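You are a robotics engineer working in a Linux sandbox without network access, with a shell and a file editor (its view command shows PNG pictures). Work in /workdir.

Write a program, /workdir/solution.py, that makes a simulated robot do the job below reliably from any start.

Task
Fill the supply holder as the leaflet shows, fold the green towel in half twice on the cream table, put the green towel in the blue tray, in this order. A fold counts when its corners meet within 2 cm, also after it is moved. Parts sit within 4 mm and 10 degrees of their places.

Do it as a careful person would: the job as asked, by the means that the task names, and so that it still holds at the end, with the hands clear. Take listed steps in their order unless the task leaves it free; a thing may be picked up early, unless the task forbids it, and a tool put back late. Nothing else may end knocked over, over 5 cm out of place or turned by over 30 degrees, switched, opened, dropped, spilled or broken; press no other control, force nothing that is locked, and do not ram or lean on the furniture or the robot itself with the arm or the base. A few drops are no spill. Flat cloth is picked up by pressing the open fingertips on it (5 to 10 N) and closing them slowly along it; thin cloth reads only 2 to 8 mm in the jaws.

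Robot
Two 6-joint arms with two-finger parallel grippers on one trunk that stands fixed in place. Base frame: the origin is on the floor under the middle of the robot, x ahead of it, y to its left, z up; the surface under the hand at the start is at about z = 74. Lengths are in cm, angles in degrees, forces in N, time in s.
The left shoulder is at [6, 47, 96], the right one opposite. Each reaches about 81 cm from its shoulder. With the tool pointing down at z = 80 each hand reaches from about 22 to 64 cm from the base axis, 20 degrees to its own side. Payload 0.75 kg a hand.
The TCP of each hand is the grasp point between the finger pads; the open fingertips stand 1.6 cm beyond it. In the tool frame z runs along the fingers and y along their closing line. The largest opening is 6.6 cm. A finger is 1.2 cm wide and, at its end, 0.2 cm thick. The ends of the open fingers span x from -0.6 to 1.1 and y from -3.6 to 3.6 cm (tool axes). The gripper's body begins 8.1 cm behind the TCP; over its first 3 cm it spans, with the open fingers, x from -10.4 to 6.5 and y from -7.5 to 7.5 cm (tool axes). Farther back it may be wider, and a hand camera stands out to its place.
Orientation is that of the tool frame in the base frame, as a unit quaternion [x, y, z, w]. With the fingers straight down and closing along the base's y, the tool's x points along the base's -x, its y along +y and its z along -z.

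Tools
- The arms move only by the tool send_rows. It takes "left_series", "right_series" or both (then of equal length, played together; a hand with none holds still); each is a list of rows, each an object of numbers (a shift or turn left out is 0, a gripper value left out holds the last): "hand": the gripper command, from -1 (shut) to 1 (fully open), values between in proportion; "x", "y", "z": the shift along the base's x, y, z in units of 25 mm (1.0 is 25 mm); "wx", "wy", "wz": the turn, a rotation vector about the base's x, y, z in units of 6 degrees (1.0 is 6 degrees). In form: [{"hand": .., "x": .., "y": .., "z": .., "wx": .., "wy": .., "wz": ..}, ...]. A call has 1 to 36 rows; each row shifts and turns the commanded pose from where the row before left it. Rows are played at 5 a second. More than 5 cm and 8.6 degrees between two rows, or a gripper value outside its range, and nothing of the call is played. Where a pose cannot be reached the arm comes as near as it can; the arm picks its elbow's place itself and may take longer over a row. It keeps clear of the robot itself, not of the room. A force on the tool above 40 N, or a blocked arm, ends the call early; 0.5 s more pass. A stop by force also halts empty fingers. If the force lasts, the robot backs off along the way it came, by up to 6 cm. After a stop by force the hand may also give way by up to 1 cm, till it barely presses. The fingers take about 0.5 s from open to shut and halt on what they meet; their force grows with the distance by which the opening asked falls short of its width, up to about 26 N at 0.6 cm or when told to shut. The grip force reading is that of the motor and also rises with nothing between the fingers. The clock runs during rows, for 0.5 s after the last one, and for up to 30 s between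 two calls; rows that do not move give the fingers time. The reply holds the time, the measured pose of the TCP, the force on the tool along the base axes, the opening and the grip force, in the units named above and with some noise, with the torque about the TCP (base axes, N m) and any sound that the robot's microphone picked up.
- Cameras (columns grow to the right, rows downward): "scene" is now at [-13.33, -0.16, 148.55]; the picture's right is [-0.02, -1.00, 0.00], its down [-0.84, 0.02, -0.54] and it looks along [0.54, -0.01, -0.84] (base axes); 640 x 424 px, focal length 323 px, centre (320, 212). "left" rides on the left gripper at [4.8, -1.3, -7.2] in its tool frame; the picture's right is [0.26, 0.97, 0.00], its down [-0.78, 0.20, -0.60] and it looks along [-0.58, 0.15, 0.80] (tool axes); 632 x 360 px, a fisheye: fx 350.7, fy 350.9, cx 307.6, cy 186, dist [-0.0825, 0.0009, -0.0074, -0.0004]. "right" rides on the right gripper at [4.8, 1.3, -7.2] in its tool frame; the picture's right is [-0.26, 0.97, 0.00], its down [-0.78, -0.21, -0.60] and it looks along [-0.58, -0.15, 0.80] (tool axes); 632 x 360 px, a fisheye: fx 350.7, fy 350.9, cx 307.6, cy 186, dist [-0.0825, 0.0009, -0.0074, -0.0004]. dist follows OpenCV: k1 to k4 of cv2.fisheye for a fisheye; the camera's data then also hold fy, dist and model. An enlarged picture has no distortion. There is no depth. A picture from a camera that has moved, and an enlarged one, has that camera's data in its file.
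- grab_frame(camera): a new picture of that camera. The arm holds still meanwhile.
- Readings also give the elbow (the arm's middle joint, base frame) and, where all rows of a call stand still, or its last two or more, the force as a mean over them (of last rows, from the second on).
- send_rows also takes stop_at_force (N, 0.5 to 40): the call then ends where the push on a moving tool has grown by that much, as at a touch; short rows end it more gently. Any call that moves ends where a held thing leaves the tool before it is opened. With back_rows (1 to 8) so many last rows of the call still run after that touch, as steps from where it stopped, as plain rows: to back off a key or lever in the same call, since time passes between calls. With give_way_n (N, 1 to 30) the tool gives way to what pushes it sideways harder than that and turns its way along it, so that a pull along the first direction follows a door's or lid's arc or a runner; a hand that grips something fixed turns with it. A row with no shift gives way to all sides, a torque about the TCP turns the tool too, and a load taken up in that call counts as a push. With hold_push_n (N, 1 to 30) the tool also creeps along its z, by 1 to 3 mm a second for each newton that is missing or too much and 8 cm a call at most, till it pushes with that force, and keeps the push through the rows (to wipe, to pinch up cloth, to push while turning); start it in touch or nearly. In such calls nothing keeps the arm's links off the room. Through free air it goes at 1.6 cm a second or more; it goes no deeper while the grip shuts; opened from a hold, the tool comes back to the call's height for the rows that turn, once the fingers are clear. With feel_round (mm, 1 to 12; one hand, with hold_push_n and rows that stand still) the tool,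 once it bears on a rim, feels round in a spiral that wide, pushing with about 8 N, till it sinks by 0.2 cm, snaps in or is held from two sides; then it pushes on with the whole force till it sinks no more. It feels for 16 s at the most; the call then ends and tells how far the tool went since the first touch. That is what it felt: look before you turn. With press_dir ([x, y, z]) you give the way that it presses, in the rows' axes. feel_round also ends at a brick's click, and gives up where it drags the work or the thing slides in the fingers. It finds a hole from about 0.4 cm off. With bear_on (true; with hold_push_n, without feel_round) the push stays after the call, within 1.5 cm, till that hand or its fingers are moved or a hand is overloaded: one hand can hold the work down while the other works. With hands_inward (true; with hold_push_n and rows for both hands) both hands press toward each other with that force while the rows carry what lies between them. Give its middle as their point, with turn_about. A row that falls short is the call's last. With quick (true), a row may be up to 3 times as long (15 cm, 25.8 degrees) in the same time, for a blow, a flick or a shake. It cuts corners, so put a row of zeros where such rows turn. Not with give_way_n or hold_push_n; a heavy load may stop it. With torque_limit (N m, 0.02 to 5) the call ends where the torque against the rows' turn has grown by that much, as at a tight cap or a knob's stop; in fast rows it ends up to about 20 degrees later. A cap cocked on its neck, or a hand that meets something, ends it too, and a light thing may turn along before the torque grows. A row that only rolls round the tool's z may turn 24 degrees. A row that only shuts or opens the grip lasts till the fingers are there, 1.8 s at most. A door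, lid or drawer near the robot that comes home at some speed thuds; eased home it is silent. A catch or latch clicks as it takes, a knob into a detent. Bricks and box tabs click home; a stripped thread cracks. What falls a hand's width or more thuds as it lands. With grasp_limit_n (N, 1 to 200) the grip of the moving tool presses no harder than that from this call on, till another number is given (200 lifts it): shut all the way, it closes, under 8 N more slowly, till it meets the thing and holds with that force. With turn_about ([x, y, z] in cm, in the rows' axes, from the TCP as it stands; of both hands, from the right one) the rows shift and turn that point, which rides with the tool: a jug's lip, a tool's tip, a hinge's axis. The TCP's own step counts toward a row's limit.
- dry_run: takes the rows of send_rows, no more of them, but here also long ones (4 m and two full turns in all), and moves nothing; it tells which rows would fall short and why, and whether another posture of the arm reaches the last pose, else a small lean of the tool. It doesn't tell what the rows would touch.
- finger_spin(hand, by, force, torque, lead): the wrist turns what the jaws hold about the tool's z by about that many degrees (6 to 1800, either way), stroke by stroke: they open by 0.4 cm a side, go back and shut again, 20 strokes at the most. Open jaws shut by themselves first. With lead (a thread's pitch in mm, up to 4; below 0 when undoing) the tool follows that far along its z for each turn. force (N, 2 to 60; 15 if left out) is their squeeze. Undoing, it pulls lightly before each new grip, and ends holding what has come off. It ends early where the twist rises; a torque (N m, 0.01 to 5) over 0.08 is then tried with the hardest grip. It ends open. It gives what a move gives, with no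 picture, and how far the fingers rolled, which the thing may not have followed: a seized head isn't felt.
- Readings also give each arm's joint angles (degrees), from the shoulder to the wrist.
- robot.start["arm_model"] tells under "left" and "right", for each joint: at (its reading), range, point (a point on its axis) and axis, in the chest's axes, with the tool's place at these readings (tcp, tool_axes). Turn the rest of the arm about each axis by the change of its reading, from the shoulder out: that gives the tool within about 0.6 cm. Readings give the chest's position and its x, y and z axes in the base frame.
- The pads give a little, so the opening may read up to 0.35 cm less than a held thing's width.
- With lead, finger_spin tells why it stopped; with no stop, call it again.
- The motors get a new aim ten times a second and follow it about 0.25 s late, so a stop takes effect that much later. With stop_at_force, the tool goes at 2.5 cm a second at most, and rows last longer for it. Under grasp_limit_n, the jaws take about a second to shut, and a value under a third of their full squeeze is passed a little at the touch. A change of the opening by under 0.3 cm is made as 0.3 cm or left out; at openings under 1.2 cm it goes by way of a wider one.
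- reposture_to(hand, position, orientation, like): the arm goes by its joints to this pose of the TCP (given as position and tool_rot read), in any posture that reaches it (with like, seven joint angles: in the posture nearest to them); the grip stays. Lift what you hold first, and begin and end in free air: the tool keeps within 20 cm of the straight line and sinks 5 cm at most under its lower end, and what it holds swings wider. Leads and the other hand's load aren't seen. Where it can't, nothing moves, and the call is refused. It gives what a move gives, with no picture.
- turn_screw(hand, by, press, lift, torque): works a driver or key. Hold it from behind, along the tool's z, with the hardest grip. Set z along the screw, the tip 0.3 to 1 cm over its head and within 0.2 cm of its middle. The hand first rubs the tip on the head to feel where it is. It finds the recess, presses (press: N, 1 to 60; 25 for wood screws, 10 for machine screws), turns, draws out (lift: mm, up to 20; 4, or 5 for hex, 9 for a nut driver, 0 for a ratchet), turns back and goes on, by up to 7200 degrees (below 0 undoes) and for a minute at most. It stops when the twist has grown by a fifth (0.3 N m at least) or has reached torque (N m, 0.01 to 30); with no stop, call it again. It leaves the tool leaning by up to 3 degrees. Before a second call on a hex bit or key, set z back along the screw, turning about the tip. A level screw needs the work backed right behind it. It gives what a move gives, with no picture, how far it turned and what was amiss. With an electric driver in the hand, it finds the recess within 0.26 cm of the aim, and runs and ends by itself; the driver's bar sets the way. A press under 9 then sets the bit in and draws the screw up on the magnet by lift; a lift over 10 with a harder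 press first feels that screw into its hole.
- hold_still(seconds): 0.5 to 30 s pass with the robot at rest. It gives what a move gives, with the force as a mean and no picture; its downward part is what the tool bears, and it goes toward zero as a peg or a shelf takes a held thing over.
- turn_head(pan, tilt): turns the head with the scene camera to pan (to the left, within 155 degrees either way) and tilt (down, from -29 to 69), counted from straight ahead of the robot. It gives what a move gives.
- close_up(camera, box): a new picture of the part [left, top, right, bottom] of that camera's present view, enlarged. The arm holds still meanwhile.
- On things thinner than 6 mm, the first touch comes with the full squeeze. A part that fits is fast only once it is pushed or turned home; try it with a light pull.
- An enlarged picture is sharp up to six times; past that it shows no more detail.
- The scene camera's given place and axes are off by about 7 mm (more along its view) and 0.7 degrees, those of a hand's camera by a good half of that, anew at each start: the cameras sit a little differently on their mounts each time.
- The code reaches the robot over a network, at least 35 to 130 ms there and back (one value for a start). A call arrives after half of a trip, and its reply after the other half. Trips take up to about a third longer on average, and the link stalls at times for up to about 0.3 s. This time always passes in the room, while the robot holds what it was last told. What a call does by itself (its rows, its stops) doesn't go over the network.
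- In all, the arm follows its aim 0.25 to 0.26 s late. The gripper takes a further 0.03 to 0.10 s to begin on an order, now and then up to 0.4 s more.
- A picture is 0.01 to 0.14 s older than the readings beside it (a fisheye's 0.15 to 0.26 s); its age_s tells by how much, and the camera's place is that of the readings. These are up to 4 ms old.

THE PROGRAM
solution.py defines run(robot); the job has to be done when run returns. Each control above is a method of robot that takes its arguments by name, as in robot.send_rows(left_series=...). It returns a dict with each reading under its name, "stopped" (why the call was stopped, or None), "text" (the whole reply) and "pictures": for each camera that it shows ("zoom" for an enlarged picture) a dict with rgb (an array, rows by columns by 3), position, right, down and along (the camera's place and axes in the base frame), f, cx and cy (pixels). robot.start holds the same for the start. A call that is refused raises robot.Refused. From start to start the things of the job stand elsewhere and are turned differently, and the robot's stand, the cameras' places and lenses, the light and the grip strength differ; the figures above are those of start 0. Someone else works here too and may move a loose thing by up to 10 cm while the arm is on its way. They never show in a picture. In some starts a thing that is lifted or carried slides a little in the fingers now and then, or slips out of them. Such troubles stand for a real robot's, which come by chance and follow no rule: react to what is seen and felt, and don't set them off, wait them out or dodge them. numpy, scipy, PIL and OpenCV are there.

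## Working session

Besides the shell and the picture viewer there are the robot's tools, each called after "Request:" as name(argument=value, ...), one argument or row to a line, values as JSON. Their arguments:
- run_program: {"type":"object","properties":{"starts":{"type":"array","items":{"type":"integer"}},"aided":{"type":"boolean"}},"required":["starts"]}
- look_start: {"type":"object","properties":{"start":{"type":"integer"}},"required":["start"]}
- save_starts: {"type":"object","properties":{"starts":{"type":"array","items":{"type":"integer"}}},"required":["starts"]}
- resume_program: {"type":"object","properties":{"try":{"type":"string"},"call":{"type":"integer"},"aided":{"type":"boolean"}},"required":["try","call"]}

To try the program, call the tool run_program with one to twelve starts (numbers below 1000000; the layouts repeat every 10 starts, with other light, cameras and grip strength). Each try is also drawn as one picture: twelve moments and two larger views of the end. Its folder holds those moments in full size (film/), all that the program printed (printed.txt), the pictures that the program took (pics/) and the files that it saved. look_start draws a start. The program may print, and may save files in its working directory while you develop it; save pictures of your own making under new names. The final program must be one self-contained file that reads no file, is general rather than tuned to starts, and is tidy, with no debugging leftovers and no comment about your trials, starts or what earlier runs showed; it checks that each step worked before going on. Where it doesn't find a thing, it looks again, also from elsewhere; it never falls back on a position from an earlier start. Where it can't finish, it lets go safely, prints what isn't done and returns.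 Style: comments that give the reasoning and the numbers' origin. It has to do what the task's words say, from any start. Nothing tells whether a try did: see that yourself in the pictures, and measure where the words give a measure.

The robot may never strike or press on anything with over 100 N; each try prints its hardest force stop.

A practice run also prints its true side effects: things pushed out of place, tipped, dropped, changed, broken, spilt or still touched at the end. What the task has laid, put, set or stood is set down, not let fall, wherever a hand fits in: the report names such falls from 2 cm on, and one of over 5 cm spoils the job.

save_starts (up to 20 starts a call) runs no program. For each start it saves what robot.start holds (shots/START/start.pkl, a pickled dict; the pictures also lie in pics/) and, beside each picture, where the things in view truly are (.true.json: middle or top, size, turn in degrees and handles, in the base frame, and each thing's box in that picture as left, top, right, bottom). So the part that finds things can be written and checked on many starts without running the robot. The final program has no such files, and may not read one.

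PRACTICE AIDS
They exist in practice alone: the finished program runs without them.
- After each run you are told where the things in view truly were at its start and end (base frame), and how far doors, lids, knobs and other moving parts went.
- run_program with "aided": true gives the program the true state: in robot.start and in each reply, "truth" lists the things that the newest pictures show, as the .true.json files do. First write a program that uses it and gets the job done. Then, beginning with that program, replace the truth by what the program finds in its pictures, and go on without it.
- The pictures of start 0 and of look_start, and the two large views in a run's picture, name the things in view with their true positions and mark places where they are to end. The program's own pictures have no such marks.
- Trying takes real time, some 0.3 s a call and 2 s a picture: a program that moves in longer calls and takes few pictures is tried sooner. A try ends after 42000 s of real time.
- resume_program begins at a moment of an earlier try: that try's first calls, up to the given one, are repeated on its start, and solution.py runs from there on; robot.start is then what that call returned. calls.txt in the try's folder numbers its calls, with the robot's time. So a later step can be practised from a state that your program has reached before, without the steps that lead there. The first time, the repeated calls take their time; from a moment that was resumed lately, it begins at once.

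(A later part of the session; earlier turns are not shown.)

```bash
cd /workdir; cat src/10_geometry.py src/20_robot.py
```

```text
import copy
import itertools

import cv2
import numpy as np
from scipy.optimize import least_squares, linear_sum_assignment
from scipy.spatial.transform import Rotation

TABLE = 74.0                       # height of the table top (task text)
AHEAD, LEFT, UP = np.eye(3)
DOWN = np.diag([-1.0, 1.0, -1.0])  # fingers straight down, closing along y
TIP = 1.6                          # open fingertips beyond the TCP (task text)
FULL = 6.6                         # the largest opening (task text)


class Trouble(Exception):
    """A step did not work and cannot be mended."""


class Setback(Exception):
    """An attempt did not work; the hand is empty and free to try again."""


# ---------------------------------------------------------------- geometry

def rot(degrees):
    """Rotation matrix of a rotation vector in degrees."""
    return Rotation.from_rotvec(np.asarray(degrees, float), degrees=True).as_matrix()


def rotvec(matrix):
    return Rotation.from_matrix(matrix).as_rotvec(degrees=True)


def unit(v):
    v = np.asarray(v, float)
    return v / (np.linalg.norm(v, axis=-1, keepdims=True) + 1e-12)


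def norm(v):
    return np.linalg.norm(v, axis=-1)


def heading(v):
    return np.degrees(np.arctan2(v[1], v[0]))


def at(xy, z):
    """The point(s) xy at height z."""
    xy = np.asarray(xy, float)[..., :2]
    return np.concatenate([xy, np.full(xy.shape[:-1] + (1,), float(z))], axis=-1)


def sample(image, uv, outside=0):
    """Bilinear look-up of an image at an array of pixel places."""
    flat = np.nan_to_num(np.asarray(uv, np.float32).reshape(-1, 2), nan=-9).clip(-9, 30000)
    rows = np.pad(flat, ((0, -len(flat) % 1024), (0, 0))).reshape(-1, 1024, 2)  # remap limits its width
    out = cv2.remap(image, rows, None, cv2.INTER_LINEAR, borderValue=(outside,) * 3)
    return out.reshape((-1,) + image.shape[2:])[:len(flat)].reshape(np.shape(uv)[:-1] + image.shape[2:])


def blur(image, sigma):
    return cv2.GaussianBlur(image.astype(np.float32), (0, 0), sigma)


def disc(radius):
    size = 2 * int(round(radius)) + 1
    return cv2.getStructuringElement(cv2.MORPH_ELLIPSE, (size, size))


class View:
    """A picture with its camera (pinhole or fisheye)."""

    def __init__(self, picture):
        self.rgb = np.ascontiguousarray(picture["rgb"], np.uint8)
        self.pos = np.array(picture["position"], float)
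        u, _, vt = np.linalg.svd(np.column_stack([picture[k] for k in ("right", "down", "along")]))
        self.axes = u @ vt
        self.focal = np.array([picture["f"], picture.get("fy", picture["f"])], float)
        self.centre = np.array([picture["cx"], picture["cy"]], float)
        self.size = np.array(self.rgb.shape[1::-1])
        self.dist = np.array(picture["dist"], float) if picture.get("model") == "fisheye" else None
        self.maps = {}  # colour maps, made when first needed

    def _bend(self, angle):
        return angle * (1 + sum(k * angle ** (2 * i + 2) for i, k in enumerate(self.dist)))

    def project(self, points):
        c = (np.asarray(points, float) - self.pos) @ self.axes
        if self.dist is None:
            return self.centre + self.focal * c[..., :2] / np.maximum(c[..., 2:], 1e-3)
        r = norm(c[..., :2])[..., None] + 1e-9
        angle = np.minimum(np.arctan2(r, c[..., 2:]), 1.3)  # the lens model folds back beyond this
        return self.centre + self.focal * c[..., :2] * self._bend(angle) / r

    def rays(self, uv):
        m = (np.asarray(uv, float) - self.centre) / self.focal
        if self.dist is None:
            return unit(at(m, 1)) @ self.axes.T
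        r = norm(m)[..., None] + 1e-9
        angles = np.linspace(0, 1.3, 400)
        angle = np.interp(r, self._bend(angles), angles)
        return np.concatenate([m / r * np.sin(angle), np.cos(angle)], axis=-1) @ self.axes.T

    def on_plane(self, uv, z):
        """Where the pixels' rays meet the level plane at height z."""
        d = self.rays(uv)
        return self.pos + d * (z - self.pos[2]) / np.minimum(d[..., 2:], -1e-3)

    def inside(self, uv, margin=0):
        return np.all((uv >= margin) & (uv <= self.size - 1 - margin), axis=-1)

    def moved(self, change, pivot):
        """This view with its camera turned about pivot (change[:3], degrees) and shifted (change[3:])."""
        view, turn = copy.copy(self), rot(change[:3])
        view.axes = turn @ self.axes
        view.pos = pivot + turn @ (self.pos - pivot) + change[3:]
        return view


class Plan:
    """A square grid over a level rectangle, for looking at the table straight from above."""

    def __init__(self, low, high, cell, z):
        self.low, self.cell, self.z = np.array(low, float)[:2], cell, z
        self.shape = tuple(np.ceil((np.array(high)[:2] - self.low) / cell).astype(int))[::-1]
        self.points = self.place(np.dstack(np.meshgrid(np.arange(self.shape[1]), np.arange(self.shape[0]))))

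    def place(self, ij):
        return at(self.low + np.asarray(ij) * self.cell, self.z)

    def index(self, points):
        return (np.asarray(points)[..., :2] - self.low) / self.cell

    def draw(self, view, image):
        return sample(image, view.project(self.points))

# ---------------------------------------------------------------- arms

def finger_rings(opening):
    """Cross-sections of both fingers from tip to root, in tool axes, four corners each (measured in side views)."""
    sections = [(1.7, -0.5, 0.75, 0.0, 0.25), (0.85, -0.75, 0.95, 0.0, 0.5), (0.0, -1.0, 1.1, 0.0, 0.8),
                (-1.0, -1.35, 1.3, 0.05, 1.2), (-2.0, -1.7, 1.5, 0.1, 1.6), (-3.0, -2.15, 1.8, 0.15, 2.0),
                (-4.0, -2.6, 2.1, 0.2, 2.3), (-5.5, -3.1, 2.8, 0.3, 2.7)]   # z, x from, x to, inner and outer face
    return np.array([[[[x, side * (opening / 2 + y), z] for x in (x0, x1) for y in (inner, outer)]
                      for z, x0, x1, inner, outer in sections] for side in (-1, 1)])


def hand_points(opening):
    """Points on the outside of the hand, in tool axes: fingers, their rail, and the cameras on both sides."""
    rings = finger_rings(opening)
    boxes = [([-2, -7.6, -9.8], [2, 7.6, -7.3]), ([2, -2.3, -9.4], [6.4, 2.3, -7.0]), ([-12, -2.3, -13.8], [-7, 2.3, -9.4])]
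    solid = [np.stack(np.meshgrid(*(np.linspace(a, b, int((b - a) / 1.5) + 2) for a, b in zip(*box))), -1) for box in boxes]
    return np.vstack([p.reshape(-1, 3) for p in [rings, (rings[:, :, 1] + rings[:, :, 3]) / 2] + solid])


def tool(yaw=0.0, lean=0.0):
    """Tool axes: fingers down, the hand leaning back towards the robot by lean, all turned about the vertical by yaw."""
    return rot([0, 0, yaw]) @ rot([0, -lean, 0]) @ DOWN


def tips(xy, height, axes):
    """The pose that has the middle of the fingertips this high over the table."""
    return at(xy, TABLE + height) - TIP * axes[:, 2], axes


class Arm:
    """One arm: its kinematics and what has been learned of the error of its readings.

    'True' poses are in the frame of the scene camera, in which everything is located.
    """

    JOINTS = [0, 1, 3, 4, 5, 6]    # the third of the seven listed joints is locked
    REACH = 59.3                   # shoulder to wrist: 60.6 when stretched, less a margin
    WRIST = 20.0                   # wrist to TCP (arm model)
    # Degrees that each joint's command has to go back before friction lets the joint follow. Measured by
    # reversing them, and taken a little low so as not to overshoot; the shoulder's holds at 50 cm of reach.
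    PLAY = np.array([0.35, 1.3, 0.9, 0.2, 0.1, 0.0])

    def __init__(self, rig, side):
        self.rig, self.side = rig, side
        self.sign = 1 if side == "left" else -1
        self.model = rig.state["arm_model"][side]
        self.chest = np.array(rig.state["chest position"], float)
        self.shoulder = self.chest + self.model["point"][1]
        self.sightings = []        # (read TCP, Jacobian, error as turn and shift)
        self.mount = None          # true less given place of the hand camera, tool axes
        self.lead = np.zeros(6)    # where each joint's command stands in its play, from -1 to 1

    def reading(self, name):
        return self.rig.state[f"{self.side}_{name}"]

    @property
    def width(self):
        return self.reading("grip_width")

    def read_pose(self):
        return np.array(self.reading("position"), float), Rotation.from_quat(self.reading("tool_rot")).as_matrix()

    def _kinematics(self, angles):
        """TCP, tool axes, and the Jacobian (turn, shift) per degree of each joint."""
        m, turn, shift, axes, points = self.model, np.eye(3), self.chest, [], []
        for j in self.JOINTS:
            axis, point = np.array(m["axis"][j]), np.array(m["point"][j])
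            axes.append(turn @ axis)
            points.append(turn @ point + shift)
            step = rot(axis * (angles[j] - m["at"][j]))
            shift, turn = shift + turn @ (point - step @ point), turn @ step
        tcp, axes = turn @ m["tcp"] + shift, np.array(axes)
        jacobian = np.hstack([axes, np.radians(np.cross(axes, tcp - np.array(points)))]).T
        return tcp, turn @ np.array(m["tool_axes"]).T, jacobian

    def _jacobian_at(self, pos, axes):
        angles = np.array(self.reading("joint angles"), float)
        for _ in range(25):
            tcp, tool, jacobian = self._kinematics(angles)
            miss = np.r_[rotvec(axes @ tool.T), pos - tcp]
            if norm(miss) < 0.3:
                break
            step = np.linalg.solve(jacobian.T @ jacobian + 1e-3 * np.eye(6), jacobian.T @ miss)
            angles[self.JOINTS] += step / max(1, np.abs(step).max() / 20)
        return jacobian

    @staticmethod
    def _covariance(a, b):
        """Prior of the error at two poses: offsets of the joints (the wrist's are the large ones),
        the scene camera's own error, and a part that changes over a hand's length or two."""
        joints = np.diag(np.square([1.0, 1.0, 1.0, 4.0, 2.0, 3.0]))
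        common = np.diag(np.square([0.5] * 3 + [1.0] * 3))
        local = np.diag(np.square([0.5] * 3 + [0.35] * 3)) * np.exp(-0.5 * (norm(a[0] - b[0]) / 15) ** 2)
        return a[1] @ joints @ b[1].T + common + local

    def learn(self, pos, axes):
        """Note that the tool is truly at this pose now."""
        read_pos, read_axes = self.read_pose()
        error = np.r_[rotvec(axes @ read_axes.T), pos - read_pos]
        self.sightings = [s for s in self.sightings if norm(s[0] - read_pos) > 2.5]
        self.sightings.append((read_pos, self._jacobian_at(read_pos, read_axes), error))
        play = np.diag(np.square([0.35] * 3 + [0.15] * 3) .tolist() * len(self.sightings))
        gram = np.block([[self._covariance(a, b) for b in self.sightings] for a in self.sightings])
        self.weights = np.linalg.solve(gram + play, np.concatenate([s[2] for s in self.sightings]))

    def error(self, pos, axes):
        """Expected error (turn, shift) of the readings at a pose: a Gaussian process over the sightings."""
        if not self.sightings:
            return np.zeros(6)
        here = (pos, self._jacobian_at(pos, axes))
        return np.hstack([self._covariance(here, s) for s in self.sightings]) @ self.weights

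    def pose(self):
        """Best estimate of the true pose."""
        pos, axes = self.read_pose()
        error = self.error(pos, axes)
        return pos + error[3:], rot(error[:3]) @ axes

    def to_reading(self, pos, axes):
        """What the arm will read when it is truly at this pose."""
        error = np.zeros(6)
        for _ in range(2):
            error = self.error(pos - error[3:], rot(-error[:3]) @ axes)
        return pos - error[3:], rot(-error[:3]) @ axes

    def reaches(self, pos, axes):
        pos, axes = self.to_reading(np.asarray(pos, float), axes)
        return norm(pos - self.WRIST * axes[:, 2] - self.shoulder) < self.REACH

    def reachable(self, xy, height, axes):
        """The fingertips' pose, with the hand leaning back towards the robot as far as the reach asks."""
        for lean in range(0, 31, 2):
            pose = tips(xy, height, rot([0, -lean, 0]) @ axes)
            if self.reaches(*pose):
                break
        return pose

    def look(self):
        """A hand picture, its camera placed by the best estimate; view.tcp and view.tool are the pose with it."""
        self.rig.call("hold_still", seconds=0.5)  # the picture is up to 0.26 s old: let the arm settle
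        return self.view(self.rig.call("grab_frame", camera=self.side)["pictures"][self.side])

    def view(self, picture):
        view, (read_pos, read_axes) = View(picture), self.read_pose()
        if self.mount is not None:
            view.pos = view.pos + read_axes @ self.mount
        view = view.moved(self.error(read_pos, read_axes), read_pos)
        view.tcp, view.tool = self.pose()
        return view

    def correct(self, change):
        """Learn from a picture whose camera had to be moved by change (about the TCP) to fit."""
        pos, axes = self.pose()
        self.learn(pos + change[3:], rot(change[:3]) @ axes)

    def go(self, *poses, **options):
        return self.rig.move({self: poses}, **options)

    def can_go(self, *poses):
        """Whether the robot itself expects to get through these poses."""
        reply = self.rig.robot.dry_run(**{f"{self.side}_series": [row(leg) for leg in self.legs(poses)]})
        return not reply.get(f"{self.side} hand would fall short")

    def legs(self, poses):
        """The (turn, shift) from each of these true poses to the next, beginning where the tool is."""
        read = [self.read_pose()] + [self.to_reading(np.asarray(p, float), r) for p, r in poses]
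        return [np.r_[rotvec(b[1] @ a[1].T), b[0] - a[0]] for a, b in zip(read, read[1:])]

    def rows(self, steps):
        """Rows for these steps (turn, shift), with the play added for each joint that reverses."""
        angles, rows = np.array(self.reading("joint angles"), float), []
        for step in steps:
            tcp, _, jacobian = self._kinematics(angles)
            turns = np.linalg.solve(jacobian.T @ jacobian + 1e-5 * np.eye(6), jacobian.T @ step).clip(-20, 20)
            angles[self.JOINTS] += turns
            cross = np.clip(self.lead + np.clip(turns / 0.08, -1, 1), -1, 1) - self.lead
            self.lead += cross
            play = self.PLAY * [1, norm((tcp - self.shoulder)[:2]) / 50, 1, 1, 1, 1]
            rows.append(row(step + jacobian @ (cross * play / 2)))
        return rows

    def nudge(self, point, shift, down=0.0):
        """Shift a point of the tool (tool axes) sideways by a few millimetres while the tool sinks by down.

        The shift is left to the wrist, whose play is the smallest: half a centimetre tilts the tool by under
        two degrees, and shoulder and elbow need not reverse. A small roll to and fro keeps the wrist from sticking.
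        """
        axes = self.pose()[1]
        wrist = self._kinematics(np.array(self.reading("joint angles"), float))[2][:, 3:5]
        moves = wrist[3:] + np.radians(np.cross(wrist[:3].T, axes @ point)).T
        step = wrist @ np.linalg.lstsq(moves[:2], shift[:2], rcond=0.1)[0].clip(-3, 3) - np.r_[0, 0, 0, UP * down]
        roll = np.r_[2 * self.read_pose()[1][:, 2], 0, 0, 0]
        return self.send(self.rows([step / 2 + roll, step / 2 - roll]))["stopped"]

    def send(self, rows, **options):
        return self.rig.call("send_rows", **{f"{self.side}_series": rows}, **options)

    def grip(self, width, rows=3, **options):
        return self.send([{"hand": hand_value(width)}] + [{}] * (rows - 1), **options)


def hand_value(width):
    """Gripper command for an opening in cm."""
    return float(np.clip(2 * width / FULL - 1, -1, 1))


def row(step):
    """A row of send_rows from a turn in degrees and a shift in cm."""
    return dict(zip(("wx", "wy", "wz", "x", "y", "z"), (np.asarray(step, float) / np.repeat([6, 2.5], 3)).tolist()))


SCENE_PIVOT = np.array([50.0, 0.0, TABLE])


class Rig:
    """The robot with its latest readings."""

    def __init__(self, robot):
        self.robot, self.state = robot, dict(robot.start)
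        self.left, self.right = Arm(self, "left"), Arm(self, "right")
        self.frame = None                 # the scene camera's whole view, for aiming its enlargements
        self.scene_error = np.zeros(6)    # its true less its given place: turn about SCENE_PIVOT, shift

    def call(self, name, **arguments):
        reply = getattr(self.robot, name)(**arguments)
        self.state.update(reply)
        return reply

    def move(self, paths, speed=15.0, opening=None, **options):
        """Lead one or both tools through lists of true poses, at speed cm/s. Returns why it stopped, or None."""
        steps = {arm: [] for arm in paths}
        for legs in zip(*(arm.legs(poses) for arm, poses in paths.items())):
            # Five rows a second; 3.4 cm and 6 degrees a row leave room for the play under the rows' limit.
            count = int(np.ceil(max(max(norm(leg[3:]) * 5 / min(speed, 17), norm(leg[:3]) / 6, 2) for leg in legs)))
            for arm, leg in zip(paths, legs):
                steps[arm] += [leg / count] * count
        series = {arm: arm.rows(steps[arm]) for arm in paths}
        for rows in series.values():
            if opening is not None:
                rows[0]["hand"] = hand_value(opening)
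        total = len(next(iter(series.values())))
        for first in range(0, total, 36):
            part = {f"{arm.side}_series": rows[first:first + 36] for arm, rows in series.items()}
            stopped = self.call("send_rows", **part, **options)["stopped"]
            if stopped:
                return stopped
        return None

    def park(self):
        """Both hands up and to the sides, where they hide nothing from the scene camera."""
        self.move({arm: [([25, arm.sign * 50, 108], DOWN)] for arm in (self.left, self.right)}, speed=20)

    def withdraw(self):
        """Let go of anything in the fingers, go straight up out of the way of things, and park."""
        arms = (self.left, self.right)
        for arm in arms:
            arm.grip(FULL)
        self.move({arm: [(at(pos, max(pos[2], TABLE + 14)), axes)] for arm in arms for pos, axes in [arm.pose()]}, 12)
        self.park()

    def aim_head(self, pan, tilt):
        self.call("turn_head", pan=pan, tilt=tilt)
        self.call("hold_still", seconds=0.5)
        self.frame = View(self.call("grab_frame", camera="scene")["pictures"]["scene"])

    def zoom(self, points, margin=4):
        """An enlarged scene picture that shows these points."""
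        frame = self.frame.moved(self.scene_error, SCENE_PIVOT)
        uv = frame.project(np.asarray(points, float).reshape(-1, 3))
        low = np.clip(uv.min(0) - margin, 0, frame.size - 20)
        high = np.clip(uv.max(0) + margin, low + 19, frame.size - 1)
        reply = self.call("close_up", camera="scene", box=[int(v) for v in np.r_[low, high]])
        return View(reply["pictures"]["zoom"]).moved(self.scene_error, SCENE_PIVOT)


def persist(rig, step, *arguments, tries=3):
    """Do a step, starting it afresh with empty, parked hands after each setback."""
    for _ in range(tries):
        try:
            return step(*arguments)
        except Setback as setback:
            reason = str(setback)
            print(f"Setback: {reason}.")
            log('SETBACK',reason) #DEV
            rig.withdraw()
    raise Trouble(reason)
```

```bash
cd /workdir; cat src/30_calib.py src/40_survey.py src/90_main.py
```

```text
# ---------------------------------------------------------------- where the hands truly are

def greenness(rgb):
    """How far green exceeds both other colours: about 0.16 on the towel's checks, 0 on table and tray."""
    c = blur(rgb, 0.7)
    return np.clip((c[..., 1] - np.maximum(c[..., 0], c[..., 2])) / (c.sum(2) + 30), 0, 1)


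def finger_mask(arm, view, margin=9):
    """The pixels of a hand picture that the fingers or the lens's dark corners may hide."""
    mask = np.zeros(view.rgb.shape[:2], np.uint8)
    for rings in finger_rings(arm.width):
        uv = view.project(view.tcp + rings @ view.tool.T)
        for near, far in zip(uv, uv[1:]):
            cv2.fillConvexPoly(mask, cv2.convexHull(np.vstack([near, far]).astype(np.int32)), 1)
    pixels = np.dstack(np.meshgrid(np.arange(view.size[0]), np.arange(view.size[1])))
    return cv2.dilate(mask | (norm(pixels - view.centre) > 312), disc(margin))


def find_mount(arm, views):
    """The hand camera's true less given place, from where the open fingertips show; None if they don't.

    The views have different backgrounds, so only the black fingers are dark in all of them.
    """
    view = views[-1]
    tips = view.tcp + np.array([[0.6, s * (arm.width / 2 + 0.06), TIP] for s in (-1, 1)]) @ view.tool.T
    value, seen = np.max([blur(v.rgb, 1.0).max(2) for v in views], axis=0), []
    for tip, side in zip(tips, (-1, 1)):
        expected = view.project(tip)
        u, v = view.project(tip + view.tool @ [0.0, side * 0.9, -2.6]).astype(int)  # well inside that finger
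        dark = (value < 1.4 * np.percentile(value[v - 15:v + 16, u - 15:u + 16], 40) + 20).astype(np.uint8)
        labels = cv2.connectedComponents(dark & cv2.dilate(cv2.morphologyEx(dark, cv2.MORPH_OPEN, disc(4)), disc(4)))[1]
        finger = np.bincount(labels[v - 15:v + 16, u - 15:u + 16].ravel(), minlength=2)[1:].argmax() + 1
        pixels = np.argwhere(labels == finger)[:, ::-1]
        pixels = pixels[norm(pixels - expected) < 55]
        if len(pixels) < 100:
            return None
        outward = unit(view.project(tip + view.tool @ [0.1, -side * 0.04, 0]) - expected)
        seen.append(pixels[np.argsort(pixels @ outward)[-3:]].mean(0))
    fit = least_squares(lambda d: (view.project(tips - view.tool @ d) - seen).ravel(), np.zeros(3))
    return fit.x if np.abs(fit.fun).max() < 3 and norm(fit.x) < 1.8 else None


def match_towel(view, mask, plan, pattern, span):
    """Move a hand camera till its picture of the flat towel matches pattern (greenness on plan).

    All turns up to span degrees are tried, since the checks repeat. Returns (correlation, change).
    """
    uv = np.dstack(np.meshgrid(np.arange(6, view.size[0] - 6, 4), np.arange(4, view.size[1] - 4, 4))).reshape(-1, 2)
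    uv = uv[(mask[uv[:, 1], uv[:, 0]] == 0) & (view.rays(uv)[:, 2] < -0.55)]
    rays, green, tcp = view.rays(uv), greenness(view.rgb), view.tcp

    def standard(values):
        return (values - values.mean(-1, keepdims=True)) / (values.std(-1, keepdims=True) + 1e-6)

    def hits(change, every):
        turn = rot(change[:3])
        origin, d = tcp + turn @ (view.pos - tcp) + change[3:], rays[::every] @ turn.T
        return plan.index(origin + d * (plan.z - origin[2]) / d[:, 2:])

    def refine(change, reference, seen, every):
        def misfit(x):
            return standard(sample(reference, hits(x, every))) - seen

        def slopes(x):  # wide differences: the look-up resolves 1/32 pixel only
            return np.column_stack([(misfit(x + e) - misfit(x - e)) / (2 * e.max())
                                    for e in np.diag([0.1] * 3 + [0.03] * 3)])
        fit = least_squares(misfit, change, slopes, loss="soft_l1", f_scale=0.5, max_nfev=25, x_scale=[3] * 3 + [1] * 3)
        return 1 - np.mean(fit.fun ** 2) / 2, fit.x

    coarse, seen = blur(pattern, 0.35 / plan.cell), standard(sample(blur(green, 4), uv[::5]))
    shifts = np.array(list(itertools.product(np.arange(-2, 2.1), repeat=2)))
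    candidates = []
    for turn in itertools.product(np.arange(-span, span + 0.1, 2), repeat=3):
        scores = standard(sample(coarse, hits(np.r_[turn, 0, 0, 0], 5) + shifts[:, None] / plan.cell)) @ seen
        candidates.append((scores.max(), np.r_[turn, shifts[scores.argmax()], 0]))
    candidates.sort(key=lambda c: -c[0])
    _, best = max((refine(c, coarse, seen, 5) for _, c in candidates[:8]), key=lambda c: c[0])
    return refine(best, blur(pattern, 0.1 / plan.cell), standard(sample(blur(green, 1), uv)), 1)


def sight_towel(arm, towel):
    """Learn the arm's error here from a hand picture of the flat towel. False if the towel doesn't match."""
    view = arm.look()
    check_unmoved(arm.rig, towel.view, towel.outline, "green", "towel")
    score, change = match_towel(view, finger_mask(arm, view), towel.plan, towel.pattern, 3 if arm.sightings else 9)
    if score > 0.8:
        arm.correct(change)
    log('sight',arm.side,round(score,2),change) #DEV
    return score > 0.8


def towel_shift(arm, towel, low, high):
    """How far the hand's camera sees this part of the towel from where its scene picture had it; 0 if unsure."""
    view, points = arm.look(), Plan(low, high, 0.15, TABLE + 0.3).points.reshape(-1, 3)
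    points = points[sample(finger_mask(arm, view), view.project(points), outside=1) == 0]
    shifts = area(np.zeros(3), 1.5, 0, 0.1)   # less than half a check each way
    seen = sample(blur(greenness(view.rgb), 1.5), view.project(points))
    before = sample(greenness(towel.view.rgb), towel.view.project(points - shifts[:, None]))
    scores = unit(before - before.mean(1, keepdims=True)) @ unit(seen - seen.mean())
    log('  shift',len(points),scores.max(),shifts[scores.argmax()],cs(arm.rig)); record(arm,'hover',low=low,high=high,scene={n:x for n,x in towel.view.__dict__.items() if n!='maps'}) #DEV
    return shifts[scores.argmax()] * (scores.max() > 0.7)


def first_sighting(arm, towel):
    """Find the hand camera's mount and then the arm's error, over the middle of the flat towel."""
    views = []
    for ahead, aside in ((-7, 2), (-10, 5), (-10, 12), (-5, 8), (-12, 0)):
        arm.go(arm.reachable(towel.middle + [ahead, arm.sign * aside, 0], 14, DOWN), speed=17, opening=FULL)
        if arm.mount is None:
            views.append(arm.look())
            arm.mount = find_mount(arm, views) if len(views) > 1 else None
            log('mount',arm.side,len(views),arm.mount) #DEV
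        if arm.mount is not None and sight_towel(arm, towel):
            return
    if not sight_towel(arm, towel):
        raise Setback(f"the {arm.side} hand's camera does not recognise the towel")


def sight_thing(arm, view, thing, span, others=()):
    """Learn the arm's error here, up to about span cm, from a fixed thing's edges in a hand picture."""
    mask = finger_mask(arm, view)
    start = rough_shift(view, thing, span, others, mask)
    spread = np.array([1.5, 1.5, 1.5, 0.5, 0.5, 0.4]) * span
    change, share = align(view, thing, spread, (12, 8, 5, 3, 2, 2), view.tcp, start, others, mask)
    log(' thing',type(thing).__name__,change,round(share,2),len(seen_edges(view,thing,others,mask)[0])) #DEV
    keep(view,[thing.moved(change,view.tcp)]+list(others[-1:]),others[:-1],mask) #DEV
    if share > 0.4:
        arm.correct(-change)
    return share > 0.4


def check_unmoved(rig, before, points, colour, name):
    """Someone else may have moved the thing round these points since the scene picture before was taken.
    Its colour then shows where there was none; a hand that is now in the way only hides some of it."""
    plan = Plan(points.min(0) - 2.5, points.max(0) + 2.5, 0.2, TABLE)
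    now = rig.zoom(block(plan.points[0, 0], plan.points[-1, -1]))
    was = cv2.dilate(plan.draw(before, colour_map(before, colour)), disc(2)) > 0.1
    new = (plan.draw(now, colour_map(now, colour)) > 0.7) & ~was & before.inside(before.project(plan.points))
    log('  new',name,round(new.sum()*plan.cell**2,1)) #DEV
    if new.sum() * plan.cell ** 2 > 8:
        raise Setback(f"the {name} has been moved")

# ---------------------------------------------------------------- finding the things

WORK_AREA = ([15, -65], [100, 65])                # the table top as far as the arms reach, and some more
OVERVIEW = [[22, 56, TABLE], [22, -50, TABLE], [90, 60, TABLE + 14], [90, -50, TABLE]]
HEAD_VIEWS = [(5, 50), (20, 46), (-10, 54)]       # pan and tilt; the first shows all of WORK_AREA
TOWEL_SIZE = np.array([28.0, 40.0])               # flat, along x and y (measured in the scene camera's pictures)


class Leaflet(Solid):
    """The leaflet as an obstacle: a sheet on its foot line, leaning back by at least 15 degrees."""

    def __init__(self, left, right):
        back = np.cross(unit(left - right), UP)
        super().__init__((left + right) / 2, np.column_stack([back, unit(left - right), UP]) @ rot([0, 15, 0]))
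        self.half = norm(left - right) / 2

    def gap(self, points):
        return box_gap(points, [0, -self.half, -5], [20, self.half, 29])


def block(low, high):
    """The eight corners of a box."""
    return np.array(list(itertools.product(*zip(low, high))), float)


def rectangles(view, colour, z, size):
    """Patches of a colour that might be a level rectangle of this size (long, short), the likeliest first:
    the middle of each, and axes with x along its long side."""
    plan, found = Plan(*WORK_AREA, 0.3, z), []
    for contour in blobs(plan.draw(view, colour_map(view, colour)) > 0.4, close=2, least=0.4 * np.prod(size) / 0.09):
        middle, sides, angle = cv2.minAreaRect(contour)
        misfit = norm(np.log(np.sort(sides)[::-1] * plan.cell / size)) + 1 - cv2.contourArea(contour) / np.prod(sides)
        yaw = angle + (90 if sides[1] > sides[0] else 0)
        found.append((misfit, at(plan.place(middle), TABLE), rot([0, 0, (yaw + 90) % 180 - 90])))
    return [f[1:] for f in sorted(found, key=lambda f: f[0]) if f[0] < 1.0]


def fit_in_scene(view, thing):
    """The thing moved to where a scene picture shows it, and the share of its edges found there.

    Its known size tells its distance, so its height over the table shows the camera's own error.
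    """
    start = rough_shift(view, thing, 1.6)
    change, share = align(view, thing, [0.5, 0.5, 6, 2, 2, 1.5], (12, 8, 6, 4, 3, 2), start=start)
    return thing.moved(change, thing.pos), share


def find_holder(rig, overview):
    size = [Holder.WIDTH, Holder.DEPTH]
    for middle, _ in rectangles(overview, "wood", TABLE + 1, size)[:3]:
        view = rig.zoom(middle + block([-11, -15, 0], [11, 15, 4]))
        for middle, axes in rectangles(view, "wood", TABLE + 1, size)[:1]:
            ways = [axes @ rot([0, 0, turn]) for turn in (90, -90)]
            holder, share = max((fit_in_scene(view, Holder(middle - way[:, 0] * size[1] / 2, way)) for way in ways),
                                key=lambda fit: fit[1])
            if share > 0.5:
                return holder
    return None


def find_tray(rig, overview):
    for middle, _ in rectangles(overview, "blue", TABLE + 2, 2 * Tray.HALF + 1)[:2]:
        view = rig.zoom(middle + block([-19, -16, 0], [19, 16, 4]))
        for middle, axes in rectangles(view, "blue", TABLE + 2, 2 * Tray.HALF + 1)[:1]:
            tray, share = fit_in_scene(view, Tray(middle, axes))
            if share > 0.4:
                return tray
    return None


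def find_table_edge(rig, overview):
    """x of the table's near edge in front of the robot, or of as much of it as the robot's stand lets be seen."""
    plan = Plan([15, -22], [60, 22], 0.25, TABLE)
    top = cv2.morphologyEx((plan.draw(overview, colour_map(overview, "cream")) > 0.5).astype(np.uint8), cv2.MORPH_OPEN, disc(1))
    return plan.low[0] + plan.cell * np.percentile(top.argmax(1)[top.any(1)], 30) if top.any() else None


def read_panel(view, contour):
    """If the patch is the leaflet's drawing of the filled holder from above: which part is at which seat."""
    hull = cv2.convexHull(contour)
    corners = cv2.approxPolyDP(hull, 0.04 * cv2.arcLength(hull, True), True)[:, 0].astype(np.float32)
    if len(corners) != 4 or cv2.contourArea(contour) < 0.85 * cv2.contourArea(hull):
        return None
    corners = corners[[np.argmax(corners @ way) for way in ([-1, 1], [1, 1], [1, -1], [-1, -1])]]
    half, depth = Holder.WIDTH / 2, Holder.DEPTH   # the drawing has the pockets at the bottom, the pegs at the top
    to_picture = cv2.getPerspectiveTransform(np.float32([[0, half], [0, -half], [depth, -half], [depth, half]]), corners)
    seats = Holder.PEGS + Holder.POCKETS
    match = np.zeros((len(PARTS), len(seats)))
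    for (i, part), (j, seat) in itertools.product(enumerate(PARTS), enumerate(seats)):
        on_peg = j < len(Holder.PEGS)
        if on_peg == part.name.endswith("spool") and (on_peg or part.radius < seat[2]):
            circle = ring([*seat[:2], 0], 0.3 if part.top_radius < 1 else 0.72 * part.radius)[:, :2]
            uv = cv2.perspectiveTransform(circle[None].astype(np.float32), to_picture)[0]
            shade = sample(colour_map(view, part.colour), uv)
            if part.colour == "orange":   # the bottle's white shoulder is larger than its cap, and not like wood
                uv = cv2.perspectiveTransform(ring([*seat[:2], 0], 1.15)[None, :, :2].astype(np.float32), to_picture)[0]
                shade = np.minimum(sample(colour_map(view, "white") + colour_map(view, "cream"), uv), 1)
            match[i, j] = shade.mean()
    chosen = linear_sum_assignment(-match)
    if np.sort(match[chosen])[1] < 0.4 or match[chosen].min() == 0:   # five clear ones also settle the sixth
        return None
    return {PARTS[i].name: seats[j] for i, j in zip(*chosen)}


def find_leaflet(rig, overview):
    """The seat of each part as the leaflet shows it, and the leaflet itself; None if it cannot be read."""
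    def drawings(view, least):
        for contour in blobs(colour_map(view, "wood") > 0.3, close=1, least=least):
            shape = filled(cv2.convexHull(contour), view.rgb.shape)
            size = np.sqrt(shape.sum())
            around = cv2.dilate(shape, disc(0.15 * size + 1)) > cv2.dilate(shape, disc(0.05 * size))
            if colour_map(view, "white")[around].mean() > 0.4:
                yield contour

    found = list(drawings(overview, 60))
    if not found:
        return None
    view = rig.zoom(overview.on_plane(np.vstack(found), TABLE), margin=18)
    pixels = view.rgb.reshape(-1, 3)
    view.maps["table"] = np.median(pixels[pixels.min(1) > np.median(pixels.min(1))], axis=0) * CREAM / PAPER
    for contour in drawings(view, 1000):
        seats = read_panel(view, contour)
        if seats:
            sheet = max(blobs(colour_map(view, "white") > 0.5, close=3),
                        key=lambda c: cv2.pointPolygonTest(c, contour.mean(0), True))
            ground = view.on_plane(sheet, TABLE)
            hull = ground[cv2.convexHull(ground[:, :2].astype(np.float32), returnPoints=False)[:, 0]]
            sides = list(zip(hull, np.roll(hull, -1, axis=0)))   # anticlockwise: the near ones run from left to right
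            start, end = max(sides, key=lambda side: side[0][1] - side[1][1])
            way = unit(end - start)
            foot = (ground - start)[np.abs((ground - start) @ np.cross(UP, way)) < 2] @ way
            return seats, Leaflet(start + foot.min() * way, start + foot.max() * way)
    return None


class Towel:
    """The towel as a scene picture shows it from above: its green pattern, its outline, and the outline's
    corners (near left, near right, far right, far left)."""

    def __init__(self, view, rough):
        self.view, self.plan = view, Plan(rough.min(0) - 12, rough.max(0) + 12, 0.1, TABLE + 0.1)
        self.pattern = self.plan.draw(view, greenness(view.rgb))
        checks = filled(blobs(self.pattern > 0.05, close=10)[0], self.plan.shape)
        # Its pale stripes reach up to 0.7 cm beyond the green checks, and are a tenth greener than the table.
        top = blur(self.plan.draw(view, view.rgb), 0.8) + 2
        tint = np.log(top[..., 1] / top[..., 0])
        bare = self.plan.draw(view, colour_map(view, "cream")) * (1 - cv2.dilate(checks, disc(9)))
        tint -= blur(tint * bare, 20) / (blur(bare, 20) + 1e-6)
        cloth = checks | (tint > 0.06) & (top.min(2) > 30) & cv2.dilate(checks, disc(7))
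        self.outline = self.plan.place(blobs(cv2.morphologyEx(cloth, cv2.MORPH_OPEN, disc(1)), close=10)[0])
        self.middle = (self.outline.min(0) + self.outline.max(0)) / 2
        angle = cv2.minAreaRect(self.outline[:, :2].astype(np.float32))[2]
        self.axes = rot([0, 0, (angle + 45) % 90 - 45])
        ways = np.array([[-1, 1, 0], [-1, -1, 0], [1, -1, 0], [1, 1, 0]]) @ self.axes.T
        self.corners = self.outline[np.argmax(self.outline @ ways.T, axis=0)]
        self.size = np.ptp(np.percentile(self.outline @ self.axes, [8, 92], axis=0), axis=0)[:2]

    def edge(self, point, way, half=1.2):
        """Where a path 2 * half wide through point, going that way, leaves the towel."""
        offsets = self.outline - at(point, self.plan.z)
        along = offsets[np.abs(offsets @ np.cross(UP, way)) < half] @ way
        return at(point, TABLE) + way * along.max()


def find_towel(rig, overview):
    plan = Plan(*WORK_AREA, 0.3, TABLE)
    for contour in blobs(plan.draw(overview, colour_map(overview, "green")) > 0.4, close=4, least=60 / 0.09)[:1]:
        rough = plan.place(contour)
        return Towel(rig.zoom(block(rough.min(0) - [3, 3, 0], rough.max(0) + [3, 3, 2])), rough)
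    return None


def look_for(rig, finder, what, overview=None):
    """Run a finder on a picture of the table; failing that, clear the view and try with the head turned."""
    found = finder(rig, overview or rig.zoom(OVERVIEW))
    for head in HEAD_VIEWS if found is None else ():
        rig.park()
        rig.aim_head(*head)
        found = finder(rig, rig.zoom(OVERVIEW))
        if found is not None:
            if head != HEAD_VIEWS[0]:
                rig.aim_head(*HEAD_VIEWS[0])
            break
    if found is None:
        raise Trouble(f"cannot find {what}")
    return found


def level_scene(rig, holder, tray, eye):
    """Correct the scene camera, along its view and about the forward axis, so that both things stand on the table."""
    places = np.array([holder.world([Holder.DEPTH / 2, 0, 0]), tray.pos])
    along = unit(SCENE_PIVOT - eye)
    slopes = np.c_[np.radians(places[:, 1] - SCENE_PIVOT[1]), [along[2]] * 2]
    roll, shift = np.linalg.solve(slopes.T @ slopes + np.diag([0.1, 0.02]), slopes.T @ (TABLE - places[:, 2]))
    rig.scene_error = np.r_[roll, 0, 0, shift * along]
    return [thing.moved(rig.scene_error, SCENE_PIVOT).levelled() for thing in (holder, tray)]


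def locate(view, part, feet, others=(), mask=None, lift=0.0):
    """The part standing at the best of these places, or None. lift is how far its height may be off."""
    part = part.posed(part.pos, np.eye(3))
    foot, score = best_foot(view, part, feet, mask)
    if score < 0.55:
        return None
    part = part.posed(foot, np.eye(3))
    pixels = view.focal[0] / norm(foot - view.pos)   # per cm
    reaches = [max(k * pixels, 2) for k in (0.4, 0.25, 0.15, 0.08, 0.05)]
    change, share = align(view, part, [0, 0, 0, 0.5, 0.5, lift], reaches, others=others, mask=mask)
    return part.moved(change, foot) if share > 0.35 else None


def area(middle, half, z, cell=0.5):
    """A list of places on a level grid round middle."""
    return Plan(middle[:2] - half, middle[:2] + half + cell, cell, z).points.reshape(-1, 3)

# ---------------------------------------------------------------- the job

def survey(rig):
    """Clear the view, correct the scene camera, and find what stays put: holder, leaflet and table edge."""
    rig.park()
    rig.aim_head(*HEAD_VIEWS[0])
    overview = rig.zoom(OVERVIEW)
    holder, tray = look_for(rig, find_holder, "the holder", overview), look_for(rig, find_tray, "the tray", overview)
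    holder = level_scene(rig, holder, tray, overview.pos)[0]
    overview = overview.moved(rig.scene_error, SCENE_PIVOT)
    seats, leaflet = look_for(rig, find_leaflet, "the leaflet", overview)
    table_edge = look_for(rig, find_table_edge, "the table's edge", overview)
    return Filler(rig, holder, leaflet, seats), Folder(rig, table_edge, tray)


def run(robot):
    rig = Rig(robot)
    to_do = ["fill the holder", "fold the towel once", "fold it again", "put it in the tray"]
    try:
        filler, folder = survey(rig)
        persist(rig, filler.calibrate)
        if not SKIP_FILL: #DEV
            filler.fill()
        to_do.pop(0)
        for step in (folder.first_fold, folder.second_fold):
            persist(rig, step)
            to_do.pop(0)
        persist(rig, folder.transfer)
        folder.check_stowed()
        print("All done.")
    except (Trouble, robot.Refused) as trouble:
        log('TROUBLE',trouble) #DEV
        rig.withdraw()
        print(f"Stopped: {trouble}. Not done: {'; '.join(to_do)}.")
```

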